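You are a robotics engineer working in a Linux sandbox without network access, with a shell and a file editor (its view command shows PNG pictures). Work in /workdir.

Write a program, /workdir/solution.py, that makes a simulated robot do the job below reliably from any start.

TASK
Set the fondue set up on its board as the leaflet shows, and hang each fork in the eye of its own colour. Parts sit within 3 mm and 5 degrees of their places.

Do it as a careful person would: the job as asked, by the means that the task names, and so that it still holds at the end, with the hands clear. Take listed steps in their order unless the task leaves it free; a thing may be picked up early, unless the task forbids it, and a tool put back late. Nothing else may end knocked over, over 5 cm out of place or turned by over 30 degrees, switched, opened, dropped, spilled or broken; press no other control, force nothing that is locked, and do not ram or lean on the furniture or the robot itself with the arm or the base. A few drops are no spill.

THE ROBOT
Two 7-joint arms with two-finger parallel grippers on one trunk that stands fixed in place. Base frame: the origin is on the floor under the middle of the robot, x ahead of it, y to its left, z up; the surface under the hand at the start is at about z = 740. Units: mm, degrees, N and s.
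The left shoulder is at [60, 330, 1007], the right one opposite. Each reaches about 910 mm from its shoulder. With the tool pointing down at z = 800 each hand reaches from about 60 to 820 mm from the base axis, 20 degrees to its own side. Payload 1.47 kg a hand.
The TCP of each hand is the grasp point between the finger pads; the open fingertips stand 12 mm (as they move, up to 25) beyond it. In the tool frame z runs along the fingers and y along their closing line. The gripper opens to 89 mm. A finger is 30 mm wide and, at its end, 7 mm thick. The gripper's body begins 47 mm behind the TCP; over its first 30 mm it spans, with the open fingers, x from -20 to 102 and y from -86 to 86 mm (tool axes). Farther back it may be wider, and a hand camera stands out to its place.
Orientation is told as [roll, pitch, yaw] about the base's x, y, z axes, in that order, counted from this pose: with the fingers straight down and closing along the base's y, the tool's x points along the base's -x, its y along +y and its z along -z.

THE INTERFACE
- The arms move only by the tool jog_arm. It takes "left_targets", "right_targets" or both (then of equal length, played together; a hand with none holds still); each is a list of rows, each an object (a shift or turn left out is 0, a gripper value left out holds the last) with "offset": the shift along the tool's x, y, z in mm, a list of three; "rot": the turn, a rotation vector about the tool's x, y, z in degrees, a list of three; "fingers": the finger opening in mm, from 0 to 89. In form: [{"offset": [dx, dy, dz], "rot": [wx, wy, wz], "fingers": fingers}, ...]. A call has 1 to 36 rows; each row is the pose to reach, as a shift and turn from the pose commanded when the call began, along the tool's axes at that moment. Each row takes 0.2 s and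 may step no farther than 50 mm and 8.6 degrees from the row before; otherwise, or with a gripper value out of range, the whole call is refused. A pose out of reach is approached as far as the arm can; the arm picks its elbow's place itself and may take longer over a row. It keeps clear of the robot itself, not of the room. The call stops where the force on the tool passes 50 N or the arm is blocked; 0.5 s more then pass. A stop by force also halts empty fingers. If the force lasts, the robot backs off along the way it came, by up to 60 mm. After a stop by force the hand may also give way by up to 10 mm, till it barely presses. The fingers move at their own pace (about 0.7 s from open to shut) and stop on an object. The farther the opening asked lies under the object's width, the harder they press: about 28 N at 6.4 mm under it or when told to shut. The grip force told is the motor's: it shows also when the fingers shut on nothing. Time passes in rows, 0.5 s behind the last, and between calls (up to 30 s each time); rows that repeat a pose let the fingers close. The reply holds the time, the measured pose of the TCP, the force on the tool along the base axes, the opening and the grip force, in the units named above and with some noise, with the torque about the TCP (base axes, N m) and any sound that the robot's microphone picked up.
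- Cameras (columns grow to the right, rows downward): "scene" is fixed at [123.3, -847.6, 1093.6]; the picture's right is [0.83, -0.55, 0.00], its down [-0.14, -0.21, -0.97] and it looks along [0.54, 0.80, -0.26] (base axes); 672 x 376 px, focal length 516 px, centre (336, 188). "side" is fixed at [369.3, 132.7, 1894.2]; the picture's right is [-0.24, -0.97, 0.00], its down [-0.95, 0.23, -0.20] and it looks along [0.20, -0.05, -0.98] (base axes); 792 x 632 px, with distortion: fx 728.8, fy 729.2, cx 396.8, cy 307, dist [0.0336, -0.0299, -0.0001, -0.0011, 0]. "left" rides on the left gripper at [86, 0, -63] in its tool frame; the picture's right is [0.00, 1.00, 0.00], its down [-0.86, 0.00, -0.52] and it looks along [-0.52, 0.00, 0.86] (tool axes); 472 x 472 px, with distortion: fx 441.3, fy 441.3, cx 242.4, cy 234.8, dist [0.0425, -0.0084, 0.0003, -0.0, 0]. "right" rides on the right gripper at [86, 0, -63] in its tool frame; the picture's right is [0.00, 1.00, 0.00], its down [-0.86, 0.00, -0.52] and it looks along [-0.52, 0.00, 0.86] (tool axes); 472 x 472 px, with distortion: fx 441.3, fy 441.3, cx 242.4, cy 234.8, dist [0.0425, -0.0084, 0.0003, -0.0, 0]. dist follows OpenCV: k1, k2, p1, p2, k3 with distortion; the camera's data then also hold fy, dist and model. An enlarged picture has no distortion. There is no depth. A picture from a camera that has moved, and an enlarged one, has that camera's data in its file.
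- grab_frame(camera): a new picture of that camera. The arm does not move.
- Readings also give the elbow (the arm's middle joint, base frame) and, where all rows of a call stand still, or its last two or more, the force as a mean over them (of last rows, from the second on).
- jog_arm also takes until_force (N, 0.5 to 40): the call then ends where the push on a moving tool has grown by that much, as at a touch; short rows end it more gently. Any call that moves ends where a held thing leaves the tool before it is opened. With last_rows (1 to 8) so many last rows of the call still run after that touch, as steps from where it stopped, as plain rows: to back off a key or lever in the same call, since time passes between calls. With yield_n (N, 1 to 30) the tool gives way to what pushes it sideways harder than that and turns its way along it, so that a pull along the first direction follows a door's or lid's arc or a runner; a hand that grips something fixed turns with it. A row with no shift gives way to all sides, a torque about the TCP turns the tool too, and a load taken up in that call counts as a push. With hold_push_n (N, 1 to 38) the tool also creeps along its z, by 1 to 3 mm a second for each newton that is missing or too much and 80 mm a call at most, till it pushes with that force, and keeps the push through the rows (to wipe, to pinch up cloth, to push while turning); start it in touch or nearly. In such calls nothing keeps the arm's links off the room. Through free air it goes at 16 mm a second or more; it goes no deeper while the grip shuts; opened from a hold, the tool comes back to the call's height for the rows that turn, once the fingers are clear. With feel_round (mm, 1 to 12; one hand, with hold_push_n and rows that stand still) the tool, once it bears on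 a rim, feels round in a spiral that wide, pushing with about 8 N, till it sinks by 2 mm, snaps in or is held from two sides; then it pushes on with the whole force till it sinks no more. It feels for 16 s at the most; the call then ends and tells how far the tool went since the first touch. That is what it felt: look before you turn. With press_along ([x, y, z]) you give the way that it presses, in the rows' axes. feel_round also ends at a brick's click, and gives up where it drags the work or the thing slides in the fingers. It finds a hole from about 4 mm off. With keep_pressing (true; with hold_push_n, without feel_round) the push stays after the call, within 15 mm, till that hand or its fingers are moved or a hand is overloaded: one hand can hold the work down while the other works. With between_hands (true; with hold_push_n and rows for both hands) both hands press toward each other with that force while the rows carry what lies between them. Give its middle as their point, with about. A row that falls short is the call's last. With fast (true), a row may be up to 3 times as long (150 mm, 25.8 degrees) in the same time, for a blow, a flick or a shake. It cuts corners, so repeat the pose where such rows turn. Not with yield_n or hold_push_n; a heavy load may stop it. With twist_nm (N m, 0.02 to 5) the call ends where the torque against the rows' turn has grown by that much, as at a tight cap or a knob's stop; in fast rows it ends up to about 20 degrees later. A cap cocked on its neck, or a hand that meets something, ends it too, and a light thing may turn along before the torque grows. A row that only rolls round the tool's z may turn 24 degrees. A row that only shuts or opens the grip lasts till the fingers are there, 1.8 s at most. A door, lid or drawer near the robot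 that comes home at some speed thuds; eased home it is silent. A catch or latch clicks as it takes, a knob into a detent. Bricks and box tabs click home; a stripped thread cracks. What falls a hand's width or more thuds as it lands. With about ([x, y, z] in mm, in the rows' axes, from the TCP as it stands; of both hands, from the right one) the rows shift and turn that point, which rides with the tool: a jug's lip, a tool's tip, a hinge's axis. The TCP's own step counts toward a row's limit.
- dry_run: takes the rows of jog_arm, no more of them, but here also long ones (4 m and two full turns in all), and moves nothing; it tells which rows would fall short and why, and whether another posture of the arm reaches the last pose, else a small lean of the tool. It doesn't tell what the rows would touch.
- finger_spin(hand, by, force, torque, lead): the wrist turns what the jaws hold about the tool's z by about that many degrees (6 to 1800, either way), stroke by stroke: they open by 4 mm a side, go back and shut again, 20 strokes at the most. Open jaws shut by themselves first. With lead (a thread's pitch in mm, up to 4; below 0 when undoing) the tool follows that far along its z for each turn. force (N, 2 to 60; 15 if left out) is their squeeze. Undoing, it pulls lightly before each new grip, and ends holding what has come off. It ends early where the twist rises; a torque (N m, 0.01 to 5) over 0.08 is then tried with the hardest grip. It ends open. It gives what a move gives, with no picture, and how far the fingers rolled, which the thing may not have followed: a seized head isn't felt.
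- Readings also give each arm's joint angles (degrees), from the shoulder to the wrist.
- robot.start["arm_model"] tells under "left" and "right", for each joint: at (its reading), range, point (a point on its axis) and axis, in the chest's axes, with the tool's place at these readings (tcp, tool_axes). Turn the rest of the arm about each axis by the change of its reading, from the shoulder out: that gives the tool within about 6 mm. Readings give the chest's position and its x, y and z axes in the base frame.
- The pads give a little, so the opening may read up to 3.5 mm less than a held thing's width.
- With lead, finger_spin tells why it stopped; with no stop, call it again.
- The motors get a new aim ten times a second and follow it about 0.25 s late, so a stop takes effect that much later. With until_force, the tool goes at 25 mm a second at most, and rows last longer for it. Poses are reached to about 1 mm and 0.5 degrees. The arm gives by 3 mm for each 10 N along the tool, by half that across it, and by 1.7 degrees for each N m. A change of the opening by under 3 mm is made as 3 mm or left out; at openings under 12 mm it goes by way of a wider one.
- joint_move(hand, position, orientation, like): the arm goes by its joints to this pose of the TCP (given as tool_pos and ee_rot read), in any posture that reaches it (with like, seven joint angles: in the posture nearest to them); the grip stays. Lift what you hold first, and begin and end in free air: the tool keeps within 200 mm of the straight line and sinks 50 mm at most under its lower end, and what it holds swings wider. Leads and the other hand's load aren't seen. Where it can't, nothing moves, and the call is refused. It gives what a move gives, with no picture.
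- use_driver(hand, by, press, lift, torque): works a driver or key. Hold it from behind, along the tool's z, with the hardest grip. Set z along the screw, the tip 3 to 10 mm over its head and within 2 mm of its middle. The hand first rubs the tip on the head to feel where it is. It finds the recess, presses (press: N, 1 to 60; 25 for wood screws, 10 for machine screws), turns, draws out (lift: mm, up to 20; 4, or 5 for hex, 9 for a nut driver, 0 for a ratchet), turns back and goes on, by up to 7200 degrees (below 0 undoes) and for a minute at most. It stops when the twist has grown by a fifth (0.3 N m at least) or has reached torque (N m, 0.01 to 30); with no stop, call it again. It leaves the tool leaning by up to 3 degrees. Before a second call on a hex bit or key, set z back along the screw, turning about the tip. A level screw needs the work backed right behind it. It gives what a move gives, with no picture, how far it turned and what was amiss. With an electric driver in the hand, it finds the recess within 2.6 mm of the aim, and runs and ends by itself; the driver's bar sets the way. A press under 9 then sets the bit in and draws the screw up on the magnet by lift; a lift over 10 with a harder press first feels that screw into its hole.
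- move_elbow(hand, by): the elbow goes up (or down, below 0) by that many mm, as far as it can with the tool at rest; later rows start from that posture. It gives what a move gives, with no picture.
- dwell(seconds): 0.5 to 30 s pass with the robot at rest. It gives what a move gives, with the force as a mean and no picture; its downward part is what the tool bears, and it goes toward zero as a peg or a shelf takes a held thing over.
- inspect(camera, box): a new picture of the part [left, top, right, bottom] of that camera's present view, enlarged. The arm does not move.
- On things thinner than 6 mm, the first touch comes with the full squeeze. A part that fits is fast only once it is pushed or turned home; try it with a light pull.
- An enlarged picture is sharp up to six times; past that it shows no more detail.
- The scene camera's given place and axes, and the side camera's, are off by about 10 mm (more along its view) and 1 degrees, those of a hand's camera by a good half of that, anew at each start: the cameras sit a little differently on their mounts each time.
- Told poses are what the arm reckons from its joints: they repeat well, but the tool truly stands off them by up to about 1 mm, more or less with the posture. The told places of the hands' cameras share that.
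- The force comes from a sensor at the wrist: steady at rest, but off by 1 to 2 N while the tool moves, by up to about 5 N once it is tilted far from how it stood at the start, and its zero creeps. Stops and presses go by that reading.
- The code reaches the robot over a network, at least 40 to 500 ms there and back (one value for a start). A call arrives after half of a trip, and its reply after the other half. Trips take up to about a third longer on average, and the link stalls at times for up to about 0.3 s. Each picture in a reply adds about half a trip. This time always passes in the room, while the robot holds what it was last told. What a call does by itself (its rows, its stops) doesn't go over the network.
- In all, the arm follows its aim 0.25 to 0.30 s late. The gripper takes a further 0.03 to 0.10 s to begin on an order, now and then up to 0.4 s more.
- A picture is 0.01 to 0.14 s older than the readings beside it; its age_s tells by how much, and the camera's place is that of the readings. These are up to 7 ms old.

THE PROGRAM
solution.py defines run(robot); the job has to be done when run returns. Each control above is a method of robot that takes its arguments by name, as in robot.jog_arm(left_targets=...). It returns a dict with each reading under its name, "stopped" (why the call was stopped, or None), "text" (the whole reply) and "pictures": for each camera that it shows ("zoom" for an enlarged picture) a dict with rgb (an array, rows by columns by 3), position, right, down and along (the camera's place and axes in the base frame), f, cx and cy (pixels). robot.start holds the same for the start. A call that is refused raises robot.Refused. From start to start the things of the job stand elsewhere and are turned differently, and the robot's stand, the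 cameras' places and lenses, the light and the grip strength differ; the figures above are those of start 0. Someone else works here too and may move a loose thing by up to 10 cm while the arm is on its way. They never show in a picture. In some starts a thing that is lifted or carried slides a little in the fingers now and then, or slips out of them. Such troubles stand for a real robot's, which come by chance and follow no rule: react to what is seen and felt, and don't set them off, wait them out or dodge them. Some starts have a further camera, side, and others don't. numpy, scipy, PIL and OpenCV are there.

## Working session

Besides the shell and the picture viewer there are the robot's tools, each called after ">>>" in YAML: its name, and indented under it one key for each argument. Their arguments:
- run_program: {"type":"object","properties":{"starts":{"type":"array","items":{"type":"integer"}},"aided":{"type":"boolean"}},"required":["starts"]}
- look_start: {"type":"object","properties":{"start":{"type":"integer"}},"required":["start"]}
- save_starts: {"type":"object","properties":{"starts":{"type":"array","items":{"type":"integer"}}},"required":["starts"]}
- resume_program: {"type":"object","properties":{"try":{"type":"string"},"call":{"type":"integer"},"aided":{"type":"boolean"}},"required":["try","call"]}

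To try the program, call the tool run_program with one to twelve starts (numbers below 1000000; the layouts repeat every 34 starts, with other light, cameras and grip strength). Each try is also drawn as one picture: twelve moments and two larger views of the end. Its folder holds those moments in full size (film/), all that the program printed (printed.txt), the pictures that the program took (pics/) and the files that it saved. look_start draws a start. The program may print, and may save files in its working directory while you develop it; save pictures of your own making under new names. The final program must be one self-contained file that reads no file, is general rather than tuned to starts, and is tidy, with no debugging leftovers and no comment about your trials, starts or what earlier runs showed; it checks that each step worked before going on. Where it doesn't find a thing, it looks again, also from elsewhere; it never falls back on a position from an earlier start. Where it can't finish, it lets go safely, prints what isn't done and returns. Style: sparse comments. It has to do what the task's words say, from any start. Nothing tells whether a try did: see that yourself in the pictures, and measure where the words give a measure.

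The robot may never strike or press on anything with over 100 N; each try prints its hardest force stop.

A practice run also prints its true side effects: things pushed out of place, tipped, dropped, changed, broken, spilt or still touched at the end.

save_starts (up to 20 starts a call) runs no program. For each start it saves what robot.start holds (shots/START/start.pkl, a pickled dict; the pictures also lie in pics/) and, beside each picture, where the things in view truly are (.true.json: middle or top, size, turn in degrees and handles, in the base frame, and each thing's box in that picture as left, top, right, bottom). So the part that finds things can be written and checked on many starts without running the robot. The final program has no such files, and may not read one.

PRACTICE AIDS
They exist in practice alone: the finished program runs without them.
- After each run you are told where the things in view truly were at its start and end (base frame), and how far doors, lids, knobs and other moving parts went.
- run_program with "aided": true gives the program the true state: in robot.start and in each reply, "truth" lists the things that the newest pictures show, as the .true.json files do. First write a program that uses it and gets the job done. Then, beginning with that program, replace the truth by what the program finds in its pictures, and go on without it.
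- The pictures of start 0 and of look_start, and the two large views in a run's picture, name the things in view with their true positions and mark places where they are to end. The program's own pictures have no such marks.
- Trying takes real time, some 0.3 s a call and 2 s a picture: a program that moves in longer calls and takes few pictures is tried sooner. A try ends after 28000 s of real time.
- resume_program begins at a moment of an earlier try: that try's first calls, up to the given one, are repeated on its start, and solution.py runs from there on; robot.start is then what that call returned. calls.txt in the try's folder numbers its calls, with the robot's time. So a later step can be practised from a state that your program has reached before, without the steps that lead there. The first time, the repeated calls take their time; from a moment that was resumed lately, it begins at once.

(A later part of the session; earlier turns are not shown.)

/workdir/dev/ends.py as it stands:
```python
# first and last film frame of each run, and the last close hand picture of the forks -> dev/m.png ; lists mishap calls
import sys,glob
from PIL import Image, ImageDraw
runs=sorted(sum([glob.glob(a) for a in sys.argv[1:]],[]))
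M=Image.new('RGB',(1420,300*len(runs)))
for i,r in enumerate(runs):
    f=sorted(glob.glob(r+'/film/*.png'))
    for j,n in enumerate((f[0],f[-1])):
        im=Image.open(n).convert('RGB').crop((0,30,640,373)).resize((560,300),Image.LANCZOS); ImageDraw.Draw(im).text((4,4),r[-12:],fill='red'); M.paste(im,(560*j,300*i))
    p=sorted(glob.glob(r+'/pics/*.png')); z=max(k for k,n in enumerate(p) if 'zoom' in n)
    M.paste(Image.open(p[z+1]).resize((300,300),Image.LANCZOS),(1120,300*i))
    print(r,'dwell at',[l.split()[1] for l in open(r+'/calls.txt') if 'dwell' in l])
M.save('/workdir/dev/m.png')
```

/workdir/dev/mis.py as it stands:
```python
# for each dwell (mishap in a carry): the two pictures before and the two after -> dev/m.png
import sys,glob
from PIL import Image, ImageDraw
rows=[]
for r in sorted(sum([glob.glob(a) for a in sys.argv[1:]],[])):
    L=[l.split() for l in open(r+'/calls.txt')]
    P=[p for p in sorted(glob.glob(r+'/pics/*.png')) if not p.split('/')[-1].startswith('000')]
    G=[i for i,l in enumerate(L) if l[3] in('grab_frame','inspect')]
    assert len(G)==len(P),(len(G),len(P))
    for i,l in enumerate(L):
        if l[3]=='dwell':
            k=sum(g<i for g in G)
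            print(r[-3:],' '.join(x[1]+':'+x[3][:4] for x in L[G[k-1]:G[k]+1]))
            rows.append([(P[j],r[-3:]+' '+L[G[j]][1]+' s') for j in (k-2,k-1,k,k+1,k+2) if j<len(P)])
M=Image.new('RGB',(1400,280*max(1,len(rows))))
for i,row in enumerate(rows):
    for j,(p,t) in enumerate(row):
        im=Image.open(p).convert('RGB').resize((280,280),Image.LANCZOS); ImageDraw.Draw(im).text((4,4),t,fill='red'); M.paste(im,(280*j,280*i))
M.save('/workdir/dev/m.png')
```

View /workdir/dev/m.png

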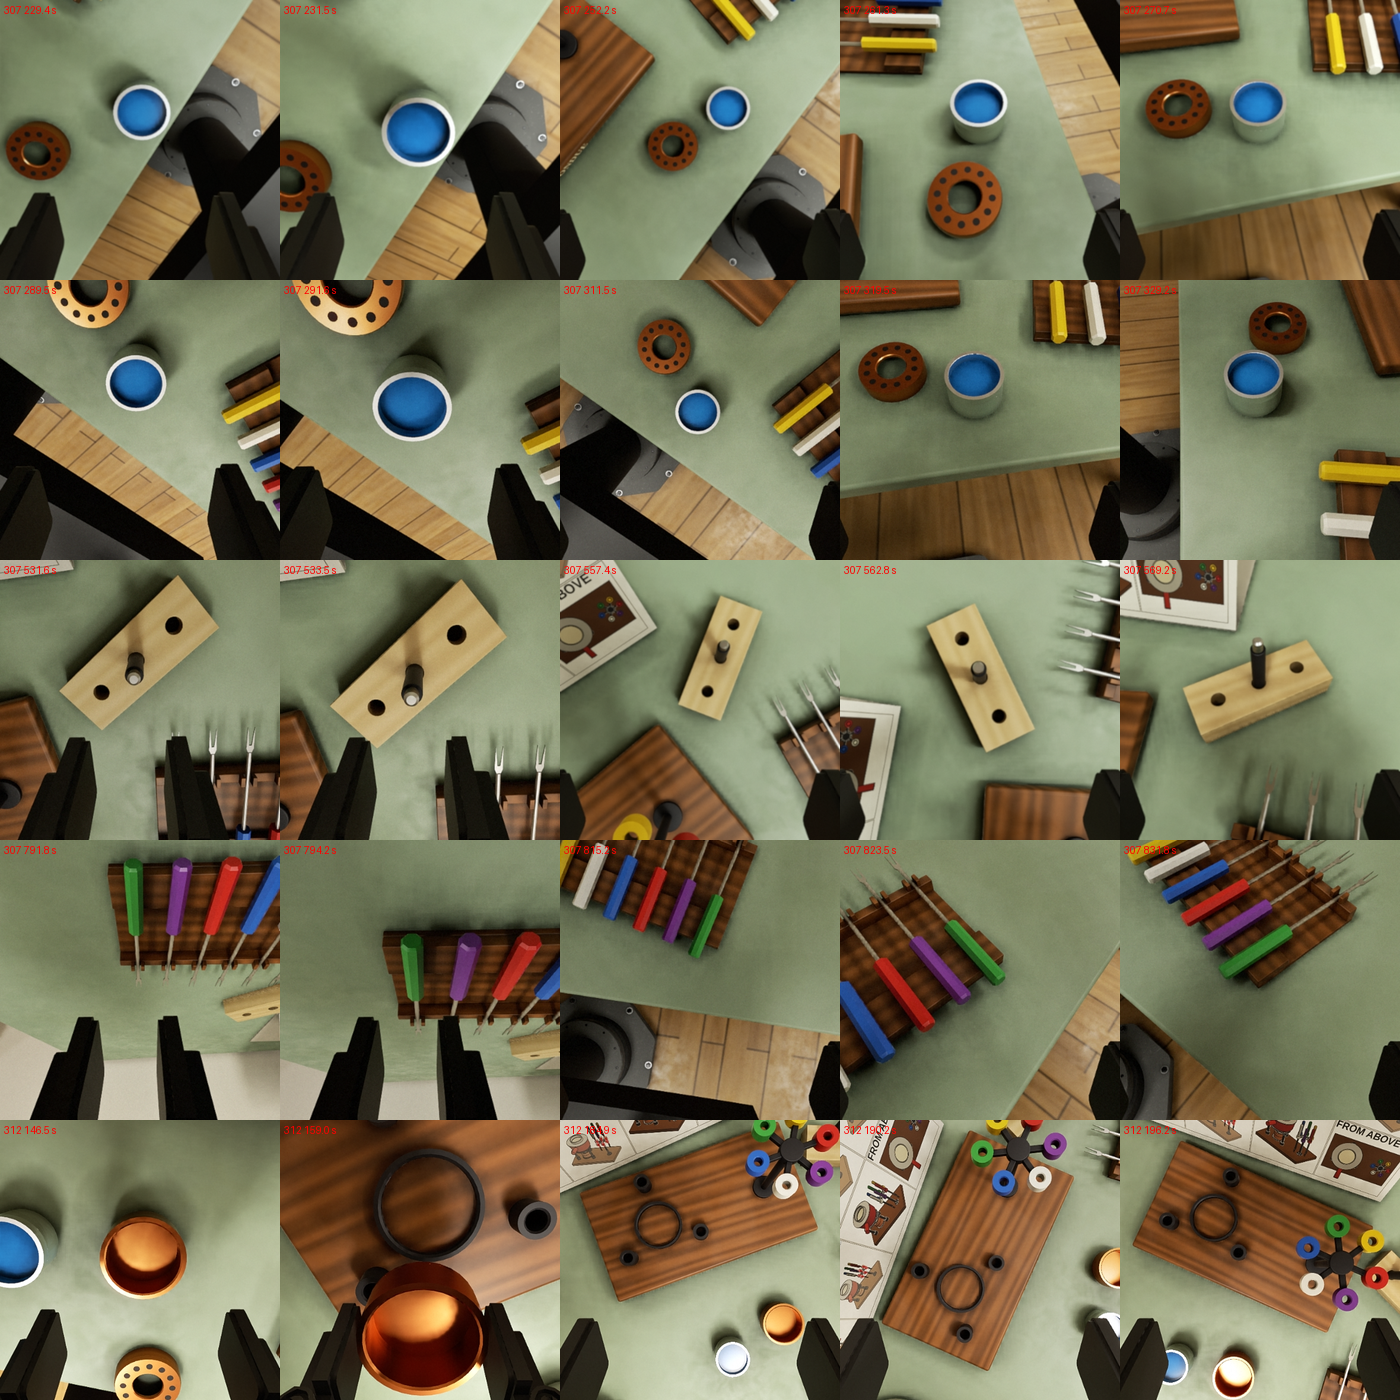

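>>> run_program:
  starts: [415,416,417,418,419,420]

```text
start 415: the program ran to its end; ended at 1058 s after 557 calls; force stops 0; side effects: none; picture: runs/042_start415/film.png
truly, at the start (base frame, mm): fondue board middle [657.0, -5.0, 812.0], turned -89.0 degrees; stove leg middle [704.0, -238.0, 785.0], turned -67.0 degrees; stove leg middle [720.0, -275.0, 785.0], turned -67.0 degrees; stove leg middle [736.0, -312.0, 785.0], turned -67.0 degrees; burner bowl middle [441.0, 37.0, 753.0], turned 0.0 degrees; fuel tin middle [455.0, -165.0, 756.0], turned -128.0 degrees; burner cover middle [433.0, -63.0, 747.0], turned -149.0 degrees; burner snuffer middle [894.0, -239.0, 752.0], turned -16.0 degrees; stove ring middle [508.0, 256.0, 756.0], turned -97.0 degrees; fondue pot middle [751.0, 465.0, 775.0], turned -43.0 degrees; splash guard middle [698.0, 251.0, 753.0], turned -89.0 degrees; red fondue fork middle [553.0, -361.0, 761.0], turned -91.0 degrees; yellow fondue fork middle [555.0, -259.0, 761.0], turned -91.0 degrees; green fondue fork middle [551.0, -429.0, 761.0], turned -91.0 degrees; blue fondue fork middle [554.0, -327.0, 761.0], turned -91.0 degrees; white fondue fork middle [555.0, -293.0, 761.0], turned -91.0 degrees
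truly, at the end (base frame, mm): fondue board middle [657.0, -5.0, 812.0], turned -89.0 degrees; stove leg middle [719.0, 58.0, 800.0], turned -45.0 degrees; stove leg middle [626.0, 3.0, 800.0], turned -101.0 degrees; stove leg middle [625.0, 111.0, 800.0], turned -60.0 degrees; burner bowl middle [656.0, 57.0, 773.0], turned 13.0 degrees; fuel tin middle [656.0, 56.0, 780.0], turned -97.0 degrees; burner cover middle [657.0, 57.0, 793.0], turned 168.0 degrees; burner snuffer middle [657.0, 57.0, 806.0], turned 11.0 degrees; stove ring middle [666.0, 57.0, 834.0], turned -89.0 degrees; fondue pot middle [626.0, 57.0, 864.0], turned -89.0 degrees; splash guard middle [657.0, 57.0, 901.0], turned -107.0 degrees; red fondue fork middle [659.0, -141.0, 862.0], turned 108.0 degrees; yellow fondue fork middle [690.0, -123.0, 862.0], turned 123.0 degrees; green fondue fork middle [690.0, -87.0, 862.0], turned 96.0 degrees; blue fondue fork middle [659.0, -68.0, 862.0], turned 114.0 degrees; white fondue fork middle [627.0, -86.0, 862.0], turned 113.0 degrees
The fondue set is up.

start 416: the program ran to its end; ended at 800 s after 470 calls; force stops 0; side effects: none; picture: runs/042_start416/film.png
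truly, at the start (base frame, mm): fondue board middle [610.0, -100.0, 812.0], turned -90.0 degrees; stove leg middle [677.0, -316.0, 785.0], turned -88.0 degrees; stove leg middle [679.0, -356.0, 785.0], turned -88.0 degrees; stove leg middle [681.0, -396.0, 785.0], turned -88.0 degrees; burner bowl middle [434.0, -168.0, 753.0], turned -147.0 degrees; fuel tin middle [414.0, -256.0, 756.0], turned 55.0 degrees; burner cover middle [406.0, -53.0, 747.0], turned 62.0 degrees; burner snuffer middle [705.0, -504.0, 752.0], turned 46.0 degrees; stove ring middle [454.0, 153.0, 756.0], turned -108.0 degrees; fondue pot middle [678.0, 395.0, 775.0], turned 93.0 degrees; splash guard middle [640.0, 168.0, 753.0], turned -99.0 degrees; red fondue fork middle [518.0, -477.0, 761.0], turned -94.0 degrees; yellow fondue fork middle [525.0, -375.0, 761.0], turned -94.0 degrees; green fondue fork middle [513.0, -545.0, 761.0], turned -94.0 degrees; blue fondue fork middle [520.0, -443.0, 761.0], turned -94.0 degrees; white fondue fork middle [522.0, -409.0, 761.0], turned -94.0 degrees
truly, at the end (base frame, mm): fondue board middle [610.0, -100.0, 812.0], turned -90.0 degrees; stove leg middle [579.0, -91.0, 800.0], turned -94.0 degrees; stove leg middle [579.0, 16.0, 800.0], turned -43.0 degrees; stove leg middle [672.0, -38.0, 800.0], turned -56.0 degrees; burner bowl middle [610.0, -39.0, 773.0], turned -158.0 degrees; fuel tin middle [610.0, -39.0, 780.0], turned 80.0 degrees; burner cover middle [610.0, -38.0, 793.0], turned 76.0 degrees; burner snuffer middle [611.0, -38.0, 806.0], turned 131.0 degrees; stove ring middle [620.0, -38.0, 834.0], turned -90.0 degrees; fondue pot middle [580.0, -40.0, 864.0], turned -89.0 degrees; splash guard middle [611.0, -39.0, 901.0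], turned -117.0 degrees; red fondue fork middle [610.0, -236.0, 862.0], turned 115.0 degrees; yellow fondue fork middle [641.0, -219.0, 862.0], turned 86.0 degrees; green fondue fork middle [642.0, -182.0, 862.0], turned 89.0 degrees; blue fondue fork middle [611.0, -164.0, 862.0], turned 122.0 degrees; white fondue fork middle [580.0, -182.0, 862.0], turned 121.0 degrees
The fondue set is up.

start 417: the program ran to its end; ended at 941 s after 542 calls; force stops 0; side effects: none; picture: runs/042_start417/film.png
truly, at the start (base frame, mm): fondue board middle [646.0, -11.0, 812.0], turned -92.0 degrees; stove leg middle [738.0, -238.0, 785.0], turned -92.0 degrees; stove leg middle [736.0, -278.0, 785.0], turned -92.0 degrees; stove leg middle [735.0, -318.0, 785.0], turned -92.0 degrees; burner bowl middle [497.0, 100.0, 753.0], turned 159.0 degrees; fuel tin middle [512.0, -105.0, 756.0], turned -98.0 degrees; burner cover middle [427.0, -103.0, 747.0], turned 157.0 degrees; burner snuffer middle [607.0, -467.0, 752.0], turned 34.0 degrees; stove ring middle [510.0, 244.0, 756.0], turned -79.0 degrees; fondue pot middle [706.0, 444.0, 775.0], turned 101.0 degrees; splash guard middle [733.0, 261.0, 753.0], turned -83.0 degrees; red fondue fork middle [499.0, -324.0, 761.0], turned -80.0 degrees; yellow fondue fork middle [481.0, -223.0, 761.0], turned -80.0 degrees; green fondue fork middle [511.0, -391.0, 761.0], turned -80.0 degrees; blue fondue fork middle [493.0, -290.0, 761.0], turned -80.0 degrees; white fondue fork middle [487.0, -257.0, 761.0], turned -80.0 degrees
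truly, at the end (base frame, mm): fondue board middle [720.0, -20.0, 812.0], turned -89.0 degrees; stove leg middle [689.0, -12.0, 800.0], turned -133.0 degrees; stove leg middle [687.0, 95.0, 800.0], turned -63.0 degrees; stove leg middle [780.0, 44.0, 800.0], turned -96.0 degrees; burner bowl middle [720.0, 42.0, 773.0], turned 137.0 degrees; fuel tin middle [720.0, 42.0, 780.0], turned -78.0 degrees; burner cover middle [720.0, 42.0, 793.0], turned -177.0 degrees; burner snuffer middle [720.0, 43.0, 806.0], turned 77.0 degrees; stove ring middle [729.0, 43.0, 834.0], turned -89.0 degrees; fondue pot middle [688.0, 41.0, 865.0], turned -89.0 degrees; splash guard middle [720.0, 42.0, 902.0], turned -101.0 degrees; red fondue fork middle [722.0, -155.0, 862.0], turned 120.0 degrees; yellow fondue fork middle [754.0, -136.0, 862.0], turned 91.0 degrees; green fondue fork middle [753.0, -102.0, 862.0], turned 94.0 degrees; blue fondue fork middle [721.0, -83.0, 862.0], turned 126.0 degrees; white fondue fork middle [691.0, -102.0, 862.0], turned 125.0 degrees
The fondue set is up.

start 418: the program ran to its end; ended at 839 s after 473 calls; force stops 0; side effects: none; picture: runs/042_start418/film.png
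truly, at the start (base frame, mm): fondue board middle [646.0, -56.0, 812.0], turned -86.0 degrees; stove leg middle [744.0, -264.0, 785.0], turned -100.0 degrees; stove leg middle [737.0, -303.0, 785.0], turned -100.0 degrees; stove leg middle [730.0, -342.0, 785.0], turned -100.0 degrees; burner bowl middle [466.0, 13.0, 753.0], turned -169.0 degrees; fuel tin middle [441.0, -193.0, 756.0], turned -3.0 degrees; burner cover middle [471.0, -105.0, 747.0], turned 101.0 degrees; burner snuffer middle [702.0, -457.0, 752.0], turned -148.0 degrees; stove ring middle [500.0, 214.0, 756.0], turned -81.0 degrees; fondue pot middle [592.0, 414.0, 775.0], turned -70.0 degrees; splash guard middle [735.0, 211.0, 753.0], turned -105.0 degrees; red fondue fork middle [511.0, -372.0, 761.0], turned -105.0 degrees; yellow fondue fork middle [538.0, -274.0, 761.0], turned -105.0 degrees; green fondue fork middle [493.0, -438.0, 761.0], turned -105.0 degrees; blue fondue fork middle [520.0, -339.0, 761.0], turned -105.0 degrees; white fondue fork middle [529.0, -306.0, 761.0], turned -105.0 degrees
truly, at the end (base frame, mm): fondue board middle [646.0, -56.0, 812.0], turned -86.0 degrees; stove leg middle [613.0, -49.0, 800.0], turned -139.0 degrees; stove leg middle [606.0, 58.0, 800.0], turned -67.0 degrees; stove leg middle [703.0, 11.0, 800.0], turned -72.0 degrees; burner bowl middle [642.0, 6.0, 773.0], turned -160.0 degrees; fuel tin middle [642.0, 5.0, 780.0], turned 21.0 degrees; burner cover middle [641.0, 5.0, 793.0], turned 58.0 degrees; burner snuffer middle [642.0, 6.0, 806.0], turned -107.0 degrees; stove ring middle [651.0, 8.0, 834.0], turned -86.0 degrees; fondue pot middle [610.0, 4.0, 864.0], turned -86.0 degrees; splash guard middle [642.0, 6.0, 901.0],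 turned -124.0 degrees; red fondue fork middle [655.0, -191.0, 862.0], turned 103.0 degrees; yellow fondue fork middle [685.0, -172.0, 862.0], turned 119.0 degrees; green fondue fork middle [682.0, -135.0, 862.0], turned 122.0 degrees; blue fondue fork middle [650.0, -119.0, 862.0], turned 124.0 degrees; white fondue fork middle [619.0, -139.0, 862.0], turned 124.0 degrees
The fondue set is up.

start 419: the program ran to its end; ended at 900 s after 472 calls; force stops 0; side effects: none; picture: runs/042_start419/film.png
truly, at the start (base frame, mm): fondue board middle [628.0, -60.0, 812.0], turned -89.0 degrees; stove leg middle [722.0, -296.0, 785.0], turned -101.0 degrees; stove leg middle [715.0, -336.0, 785.0], turned -101.0 degrees; stove leg middle [707.0, -375.0, 785.0], turned -101.0 degrees; burner bowl middle [458.0, -14.0, 753.0], turned -163.0 degrees; fuel tin middle [490.0, -103.0, 756.0], turned 72.0 degrees; burner cover middle [394.0, -172.0, 747.0], turned 74.0 degrees; burner snuffer middle [684.0, -521.0, 752.0], turned -49.0 degrees; stove ring middle [440.0, 201.0, 756.0], turned -95.0 degrees; fondue pot middle [675.0, 440.0, 775.0], turned -96.0 degrees; splash guard middle [648.0, 203.0, 753.0], turned 98.0 degrees; red fondue fork middle [467.0, -376.0, 761.0], turned -105.0 degrees; yellow fondue fork middle [494.0, -278.0, 761.0], turned -105.0 degrees; green fondue fork middle [450.0, -442.0, 761.0], turned -105.0 degrees; blue fondue fork middle [476.0, -344.0, 761.0], turned -105.0 degrees; white fondue fork middle [485.0, -311.0, 761.0], turned -105.0 degrees
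truly, at the end (base frame, mm): fondue board middle [628.0, -60.0, 812.0], turned -89.0 degrees; stove leg middle [597.0, -52.0, 800.0], turned -106.0 degrees; stove leg middle [594.0, 55.0, 800.0], turned -65.0 degrees; stove leg middle [688.0, 4.0, 800.0], turned -69.0 degrees; burner bowl middle [626.0, 2.0, 773.0], turned -152.0 degrees; fuel tin middle [626.0, 2.0, 780.0], turned 24.0 degrees; burner cover middle [626.0, 2.0, 793.0], turned 41.0 degrees; burner snuffer middle [627.0, 3.0, 806.0], turned 28.0 degrees; stove ring middle [636.0, 3.0, 834.0], turned -88.0 degrees; fondue pot middle [595.0, 0.0, 864.0], turned -87.0 degrees; splash guard middle [627.0, 2.0, 901.0], turned 80.0 degrees; red fondue fork middle [632.0, -196.0, 862.0], turned 103.0 degrees; yellow fondue fork middle [662.0, -177.0, 862.0], turned 119.0 degrees; green fondue fork middle [661.0, -141.0, 862.0], turned 123.0 degrees; blue fondue fork middle [630.0, -123.0, 862.0], turned 95.0 degrees; white fondue fork middle [598.0, -143.0, 862.0], turned 110.0 degrees
The fondue set is up.

start 420: the program ran to its end; ended at 947 s after 443 calls; force stops 0; side effects: none; picture: runs/042_start420/film.png
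truly, at the start (base frame, mm): fondue board middle [660.0, 50.0, 812.0], turned -90.0 degrees; stove leg middle [703.0, -191.0, 785.0], turned -88.0 degrees; stove leg middle [704.0, -231.0, 785.0], turned -88.0 degrees; stove leg middle [705.0, -271.0, 785.0], turned -88.0 degrees; burner bowl middle [494.0, 113.0, 753.0], turned 41.0 degrees; fuel tin middle [482.0, 14.0, 756.0], turned -123.0 degrees; burner cover middle [513.0, -89.0, 747.0], turned -169.0 degrees; burner snuffer middle [866.0, -232.0, 752.0], turned 147.0 degrees; stove ring middle [492.0, 298.0, 756.0], turned -77.0 degrees; fondue pot middle [561.0, 507.0, 775.0], turned 123.0 degrees; splash guard middle [669.0, 314.0, 753.0], turned -90.0 degrees; red fondue fork middle [479.0, -296.0, 761.0], turned -92.0 degrees; yellow fondue fork middle [483.0, -194.0, 761.0], turned -92.0 degrees; green fondue fork middle [477.0, -364.0, 761.0], turned -92.0 degrees; blue fondue fork middle [481.0, -262.0, 761.0], turned -92.0 degrees; white fondue fork middle [482.0, -228.0, 761.0], turned -92.0 degrees
truly, at the end (base frame, mm): fondue board middle [660.0, 50.0, 812.0], turned -90.0 degrees; stove leg middle [722.0, 112.0, 800.0], turned -37.0 degrees; stove leg middle [629.0, 166.0, 800.0], turned -56.0 degrees; stove leg middle [628.0, 59.0, 800.0], turned -89.0 degrees; burner bowl middle [660.0, 112.0, 773.0], turned 48.0 degrees; fuel tin middle [660.0, 112.0, 780.0], turned -105.0 degrees; burner cover middle [661.0, 112.0, 793.0], turned -147.0 degrees; burner snuffer middle [661.0, 112.0, 806.0], turned 177.0 degrees; stove ring middle [670.0, 112.0, 834.0], turned -91.0 degrees; fondue pot middle [629.0, 113.0, 864.0], turned -90.0 degrees; splash guard middle [661.0, 112.0, 901.0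], turned -109.0 degrees; red fondue fork middle [661.0, -86.0, 862.0], turned 112.0 degrees; yellow fondue fork middle [692.0, -68.0, 862.0], turned 128.0 degrees; green fondue fork middle [692.0, -33.0, 862.0], turned 100.0 degrees; blue fondue fork middle [660.0, -14.0, 862.0], turned 103.0 degrees; white fondue fork middle [630.0, -33.0, 862.0], turned 133.0 degrees
The fondue set is up.
```

```bash
cd /workdir && python dev/ends.py 'runs/042*' && cp dev/m.png dev/m_ends.png && python dev/mis.py 'runs/042*'; cp dev/m.png dev/m_mis.png; cmp solution.py dev/final_v10.py && echo same; wc -l solution.py
```

```text
runs/042_start415 dwell at ['536.2']
runs/042_start416 dwell at ['230.5']
runs/042_start417 dwell at ['138.8', '220.4']
runs/042_start418 dwell at []
runs/042_start419 dwell at ['806.5']
runs/042_start420 dwell at []
415 526.7:grab 528.4:jog_ 531.8:jog_ 533.1:jog_ 534.5:jog_ 536.2:dwel 537.4:jog_ 540.6:jog_ 542.3:join 543.9:jog_ 545.5:jog_ 545.8:grab
416 219.4:grab 220.8:jog_ 224.0:jog_ 225.2:jog_ 228.9:jog_ 230.5:dwel 231.5:jog_ 234.5:jog_ 236.6:join 238.0:jog_ 239.4:jog_ 239.5:grab
417 136.9:grab 138.8:dwel 143.2:jog_ 144.4:jog_ 149.0:jog_ 150.0:jog_ 152.2:jog_ 154.4:jog_ 156.1:join 157.1:jog_ 158.6:jog_ 158.6:grab
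417 216.5:grab 218.8:jog_ 220.4:dwel 221.4:jog_ 224.6:jog_ 227.8:join 229.2:jog_ 230.7:jog_ 230.8:grab
419 796.7:grab 798.4:jog_ 801.8:jog_ 803.0:jog_ 804.8:jog_ 806.5:dwel 807.7:jog_ 810.5:jog_ 814.2:join 815.8:jog_ 817.4:jog_ 817.6:grab
same
2144 solution.py
```

View /workdir/dev/m_ends.png

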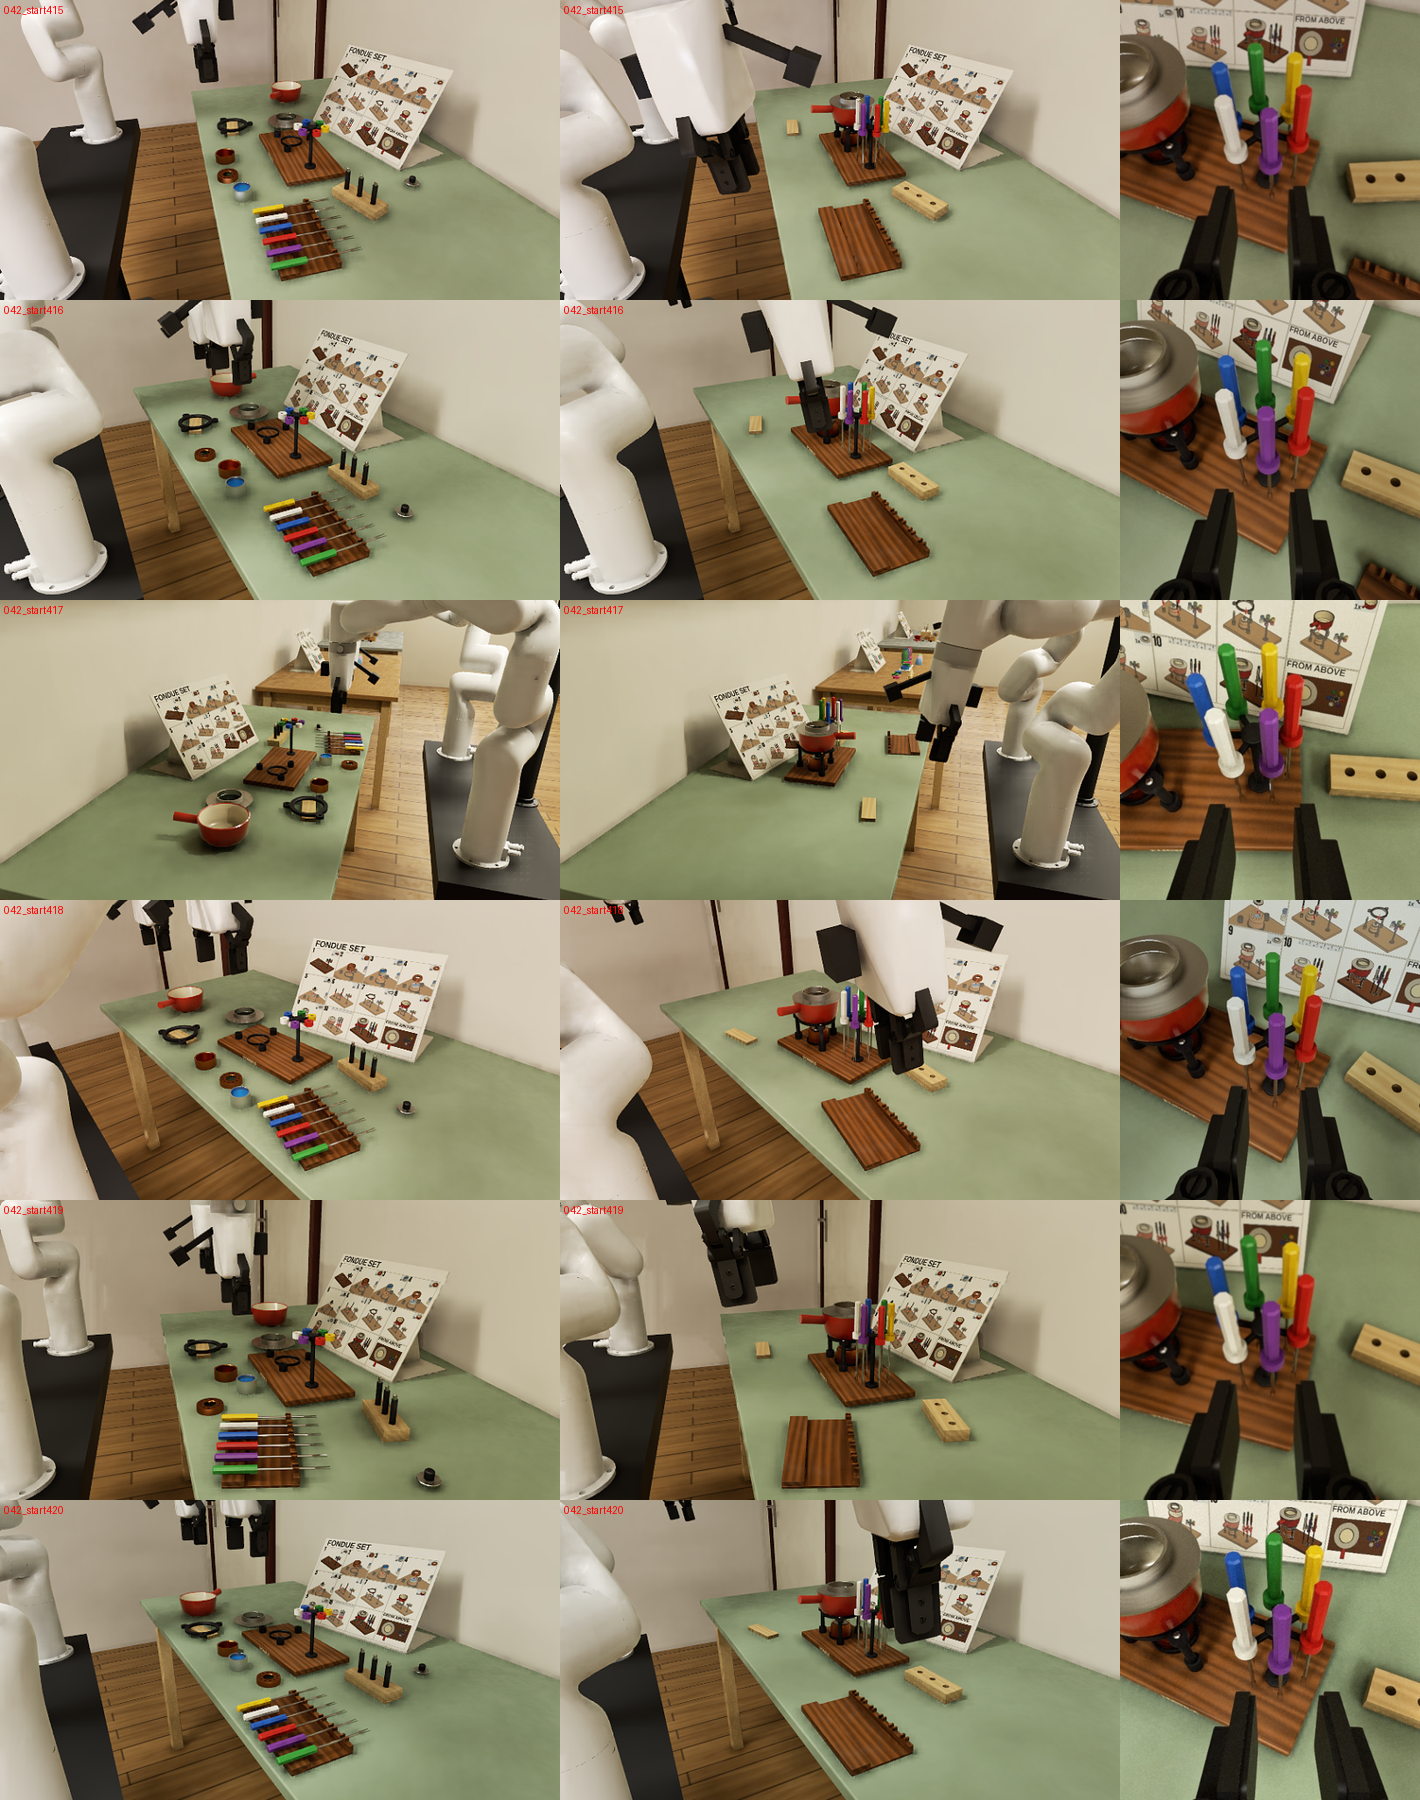

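View /workdir/dev/m_mis.png

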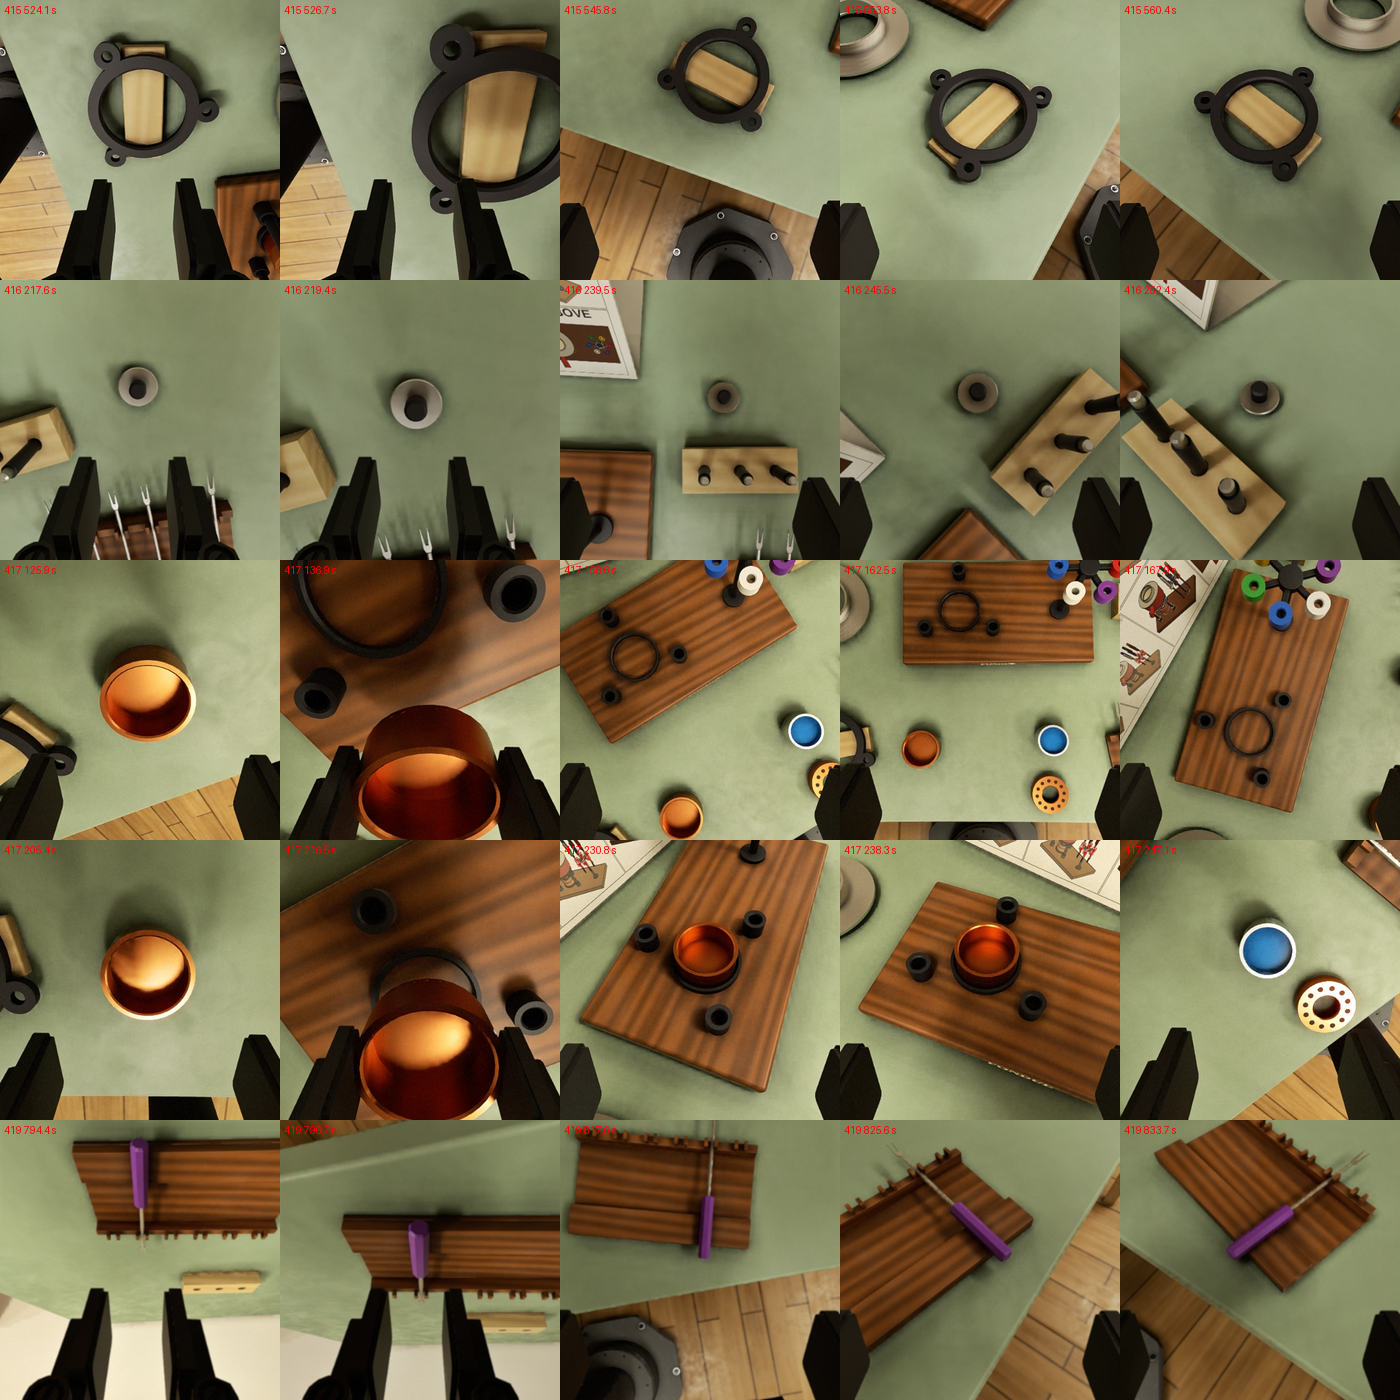

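```bash
cd /workdir && ls runs/042_start417; for s in 415 416 417 418 419 420; do echo == $s; cat runs/042_start$s/printed.txt | head -20; done; grep -n -E "^ *[0-9]+" runs/042_start417/calls.txt | awk '{print substr($0,1,260)}' | sed -n '85,175p'
```

```text
calls.txt
film
film.png
pics
printed.txt
solution.py
== 415
The fondue set is up.
== 416
The fondue set is up.
== 417
The fondue set is up.
== 418
The fondue set is up.
== 419
The fondue set is up.
== 420
The fondue set is up.
85:85 166.5 s joint_move
86:86 167.9 s jog_arm
87:87 167.9 s grab_frame
88:88 171.4 s joint_move
89:89 172.8 s jog_arm
90:90 172.8 s grab_frame
91:91 175.6 s joint_move
92:92 177.0 s jog_arm
93:93 177.2 s grab_frame
94:94 182.1 s joint_move
95:95 184.1 s joint_move
96:96 185.5 s jog_arm
97:97 185.6 s grab_frame
98:98 186.9 s jog_arm
99:99 192.2 s joint_move
100:100 193.9 s jog_arm
101:101 193.9 s grab_frame
102:102 197.6 s jog_arm
103:103 199.3 s joint_move
104:104 201.1 s joint_move
105:105 202.3 s jog_arm
106:106 203.5 s jog_arm
107:107 203.5 s grab_frame
108:108 205.3 s jog_arm
109:109 205.4 s grab_frame
110:110 206.8 s jog_arm
111:111 210.0 s jog_arm
112:112 211.6 s jog_arm
113:113 216.4 s jog_arm
114:114 216.5 s grab_frame
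115:115 218.8 s jog_arm
116:116 220.4 s dwell
117:117 221.4 s jog_arm
118:118 224.6 s jog_arm
119:119 227.8 s joint_move
120:120 229.2 s jog_arm
121:121 230.7 s jog_arm
122:122 230.8 s grab_frame
123:123 232.7 s joint_move
124:124 234.2 s joint_move
125:125 236.9 s joint_move
126:126 238.3 s jog_arm
127:127 238.3 s grab_frame
128:128 241.7 s joint_move
129:129 242.9 s joint_move
130:130 244.8 s joint_move
131:131 245.8 s jog_arm
132:132 247.0 s jog_arm
133:133 247.1 s grab_frame
134:134 248.7 s jog_arm
135:135 248.8 s grab_frame
136:136 250.1 s jog_arm
137:137 253.3 s jog_arm
138:138 254.9 s jog_arm
139:139 259.7 s jog_arm
140:140 259.8 s grab_frame
141:141 261.6 s jog_arm
142:142 261.7 s grab_frame
143:143 263.2 s jog_arm
144:144 268.8 s jog_arm
145:145 270.2 s jog_arm
146:146 272.2 s jog_arm
147:147 272.3 s grab_frame
148:148 275.2 s joint_move
149:149 276.4 s jog_arm
150:150 277.6 s jog_arm
151:151 277.6 s grab_frame
152:152 279.4 s jog_arm
153:153 279.5 s grab_frame
154:154 280.8 s jog_arm
155:155 284.0 s jog_arm
156:156 285.6 s jog_arm
157:157 290.6 s jog_arm
158:158 292.6 s jog_arm
159:159 292.7 s grab_frame
160:160 294.6 s jog_arm
161:161 294.6 s grab_frame
162:162 296.2 s jog_arm
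163:163 300.2 s jog_arm
164:164 301.2 s jog_arm
165:165 303.2 s jog_arm
166:166 303.2 s grab_frame
167:167 306.0 s joint_move
168:168 308.3 s joint_move
169:169 310.4 s joint_move
170:170 311.6 s jog_arm
171:171 312.8 s jog_arm
172:172 312.8 s grab_frame
173:173 314.6 s jog_arm
174:174 314.7 s grab_frame
175:175 316.0 s jog_arm
```

```bash
cd /workdir && grep -n "dwell" solution.py; sed -n 1,60p solution.py
```

```text
2029:            hand.call("dwell", seconds=1)
"""Sets up the fondue set on its board and hangs each fork in the eye of its colour.

Lengths are in mm and angles in degrees. Poses are 4 x 4 matrices in the base frame.
"""
import itertools
from contextlib import suppress
from copy import copy
from dataclasses import dataclass, field, replace
from functools import cache, cached_property, partial

import cv2
import numpy as np
from scipy.optimize import least_squares
from scipy.spatial.transform import Rotation

TABLE = 740.0


class Setback(Exception):
    """A step did not work; it may be tried again."""


class OutOfReach(Setback):
    """An arm does not get where it should; it has not touched anything."""


class DeadEnd(Setback):
    """Trying again is unlikely to help."""


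# ---------------------------------------------------------------- poses

def frame(position=(0, 0, 0), rotation=None):
    pose = np.eye(4)
    pose[:3, 3] = position
    if rotation is not None:
        pose[:3, :3] = rotation
    return pose


def shift(x=0.0, y=0.0, z=0.0):
    return frame((x, y, z))


def turn(axis, angle):
    c, s = np.cos(np.radians(angle)), np.sin(np.radians(angle))
    i, j = {"x": (1, 2), "y": (2, 0), "z": (0, 1)}[axis]
    pose = np.eye(4)
    pose[i, i], pose[i, j], pose[j, i], pose[j, j] = c, -s, s, c
    return pose


def nudge(sixes):
    """The pose for a shift and a rotation vector, or a stack of poses for a stack of them."""
    poses = np.tile(np.eye(4), sixes.shape[:-1] + (1, 1))
    poses[..., :3, :3] = Rotation.from_rotvec(sixes[..., 3:], degrees=True).as_matrix()
    poses[..., :3, 3] = sixes[..., :3]
    return poses
```

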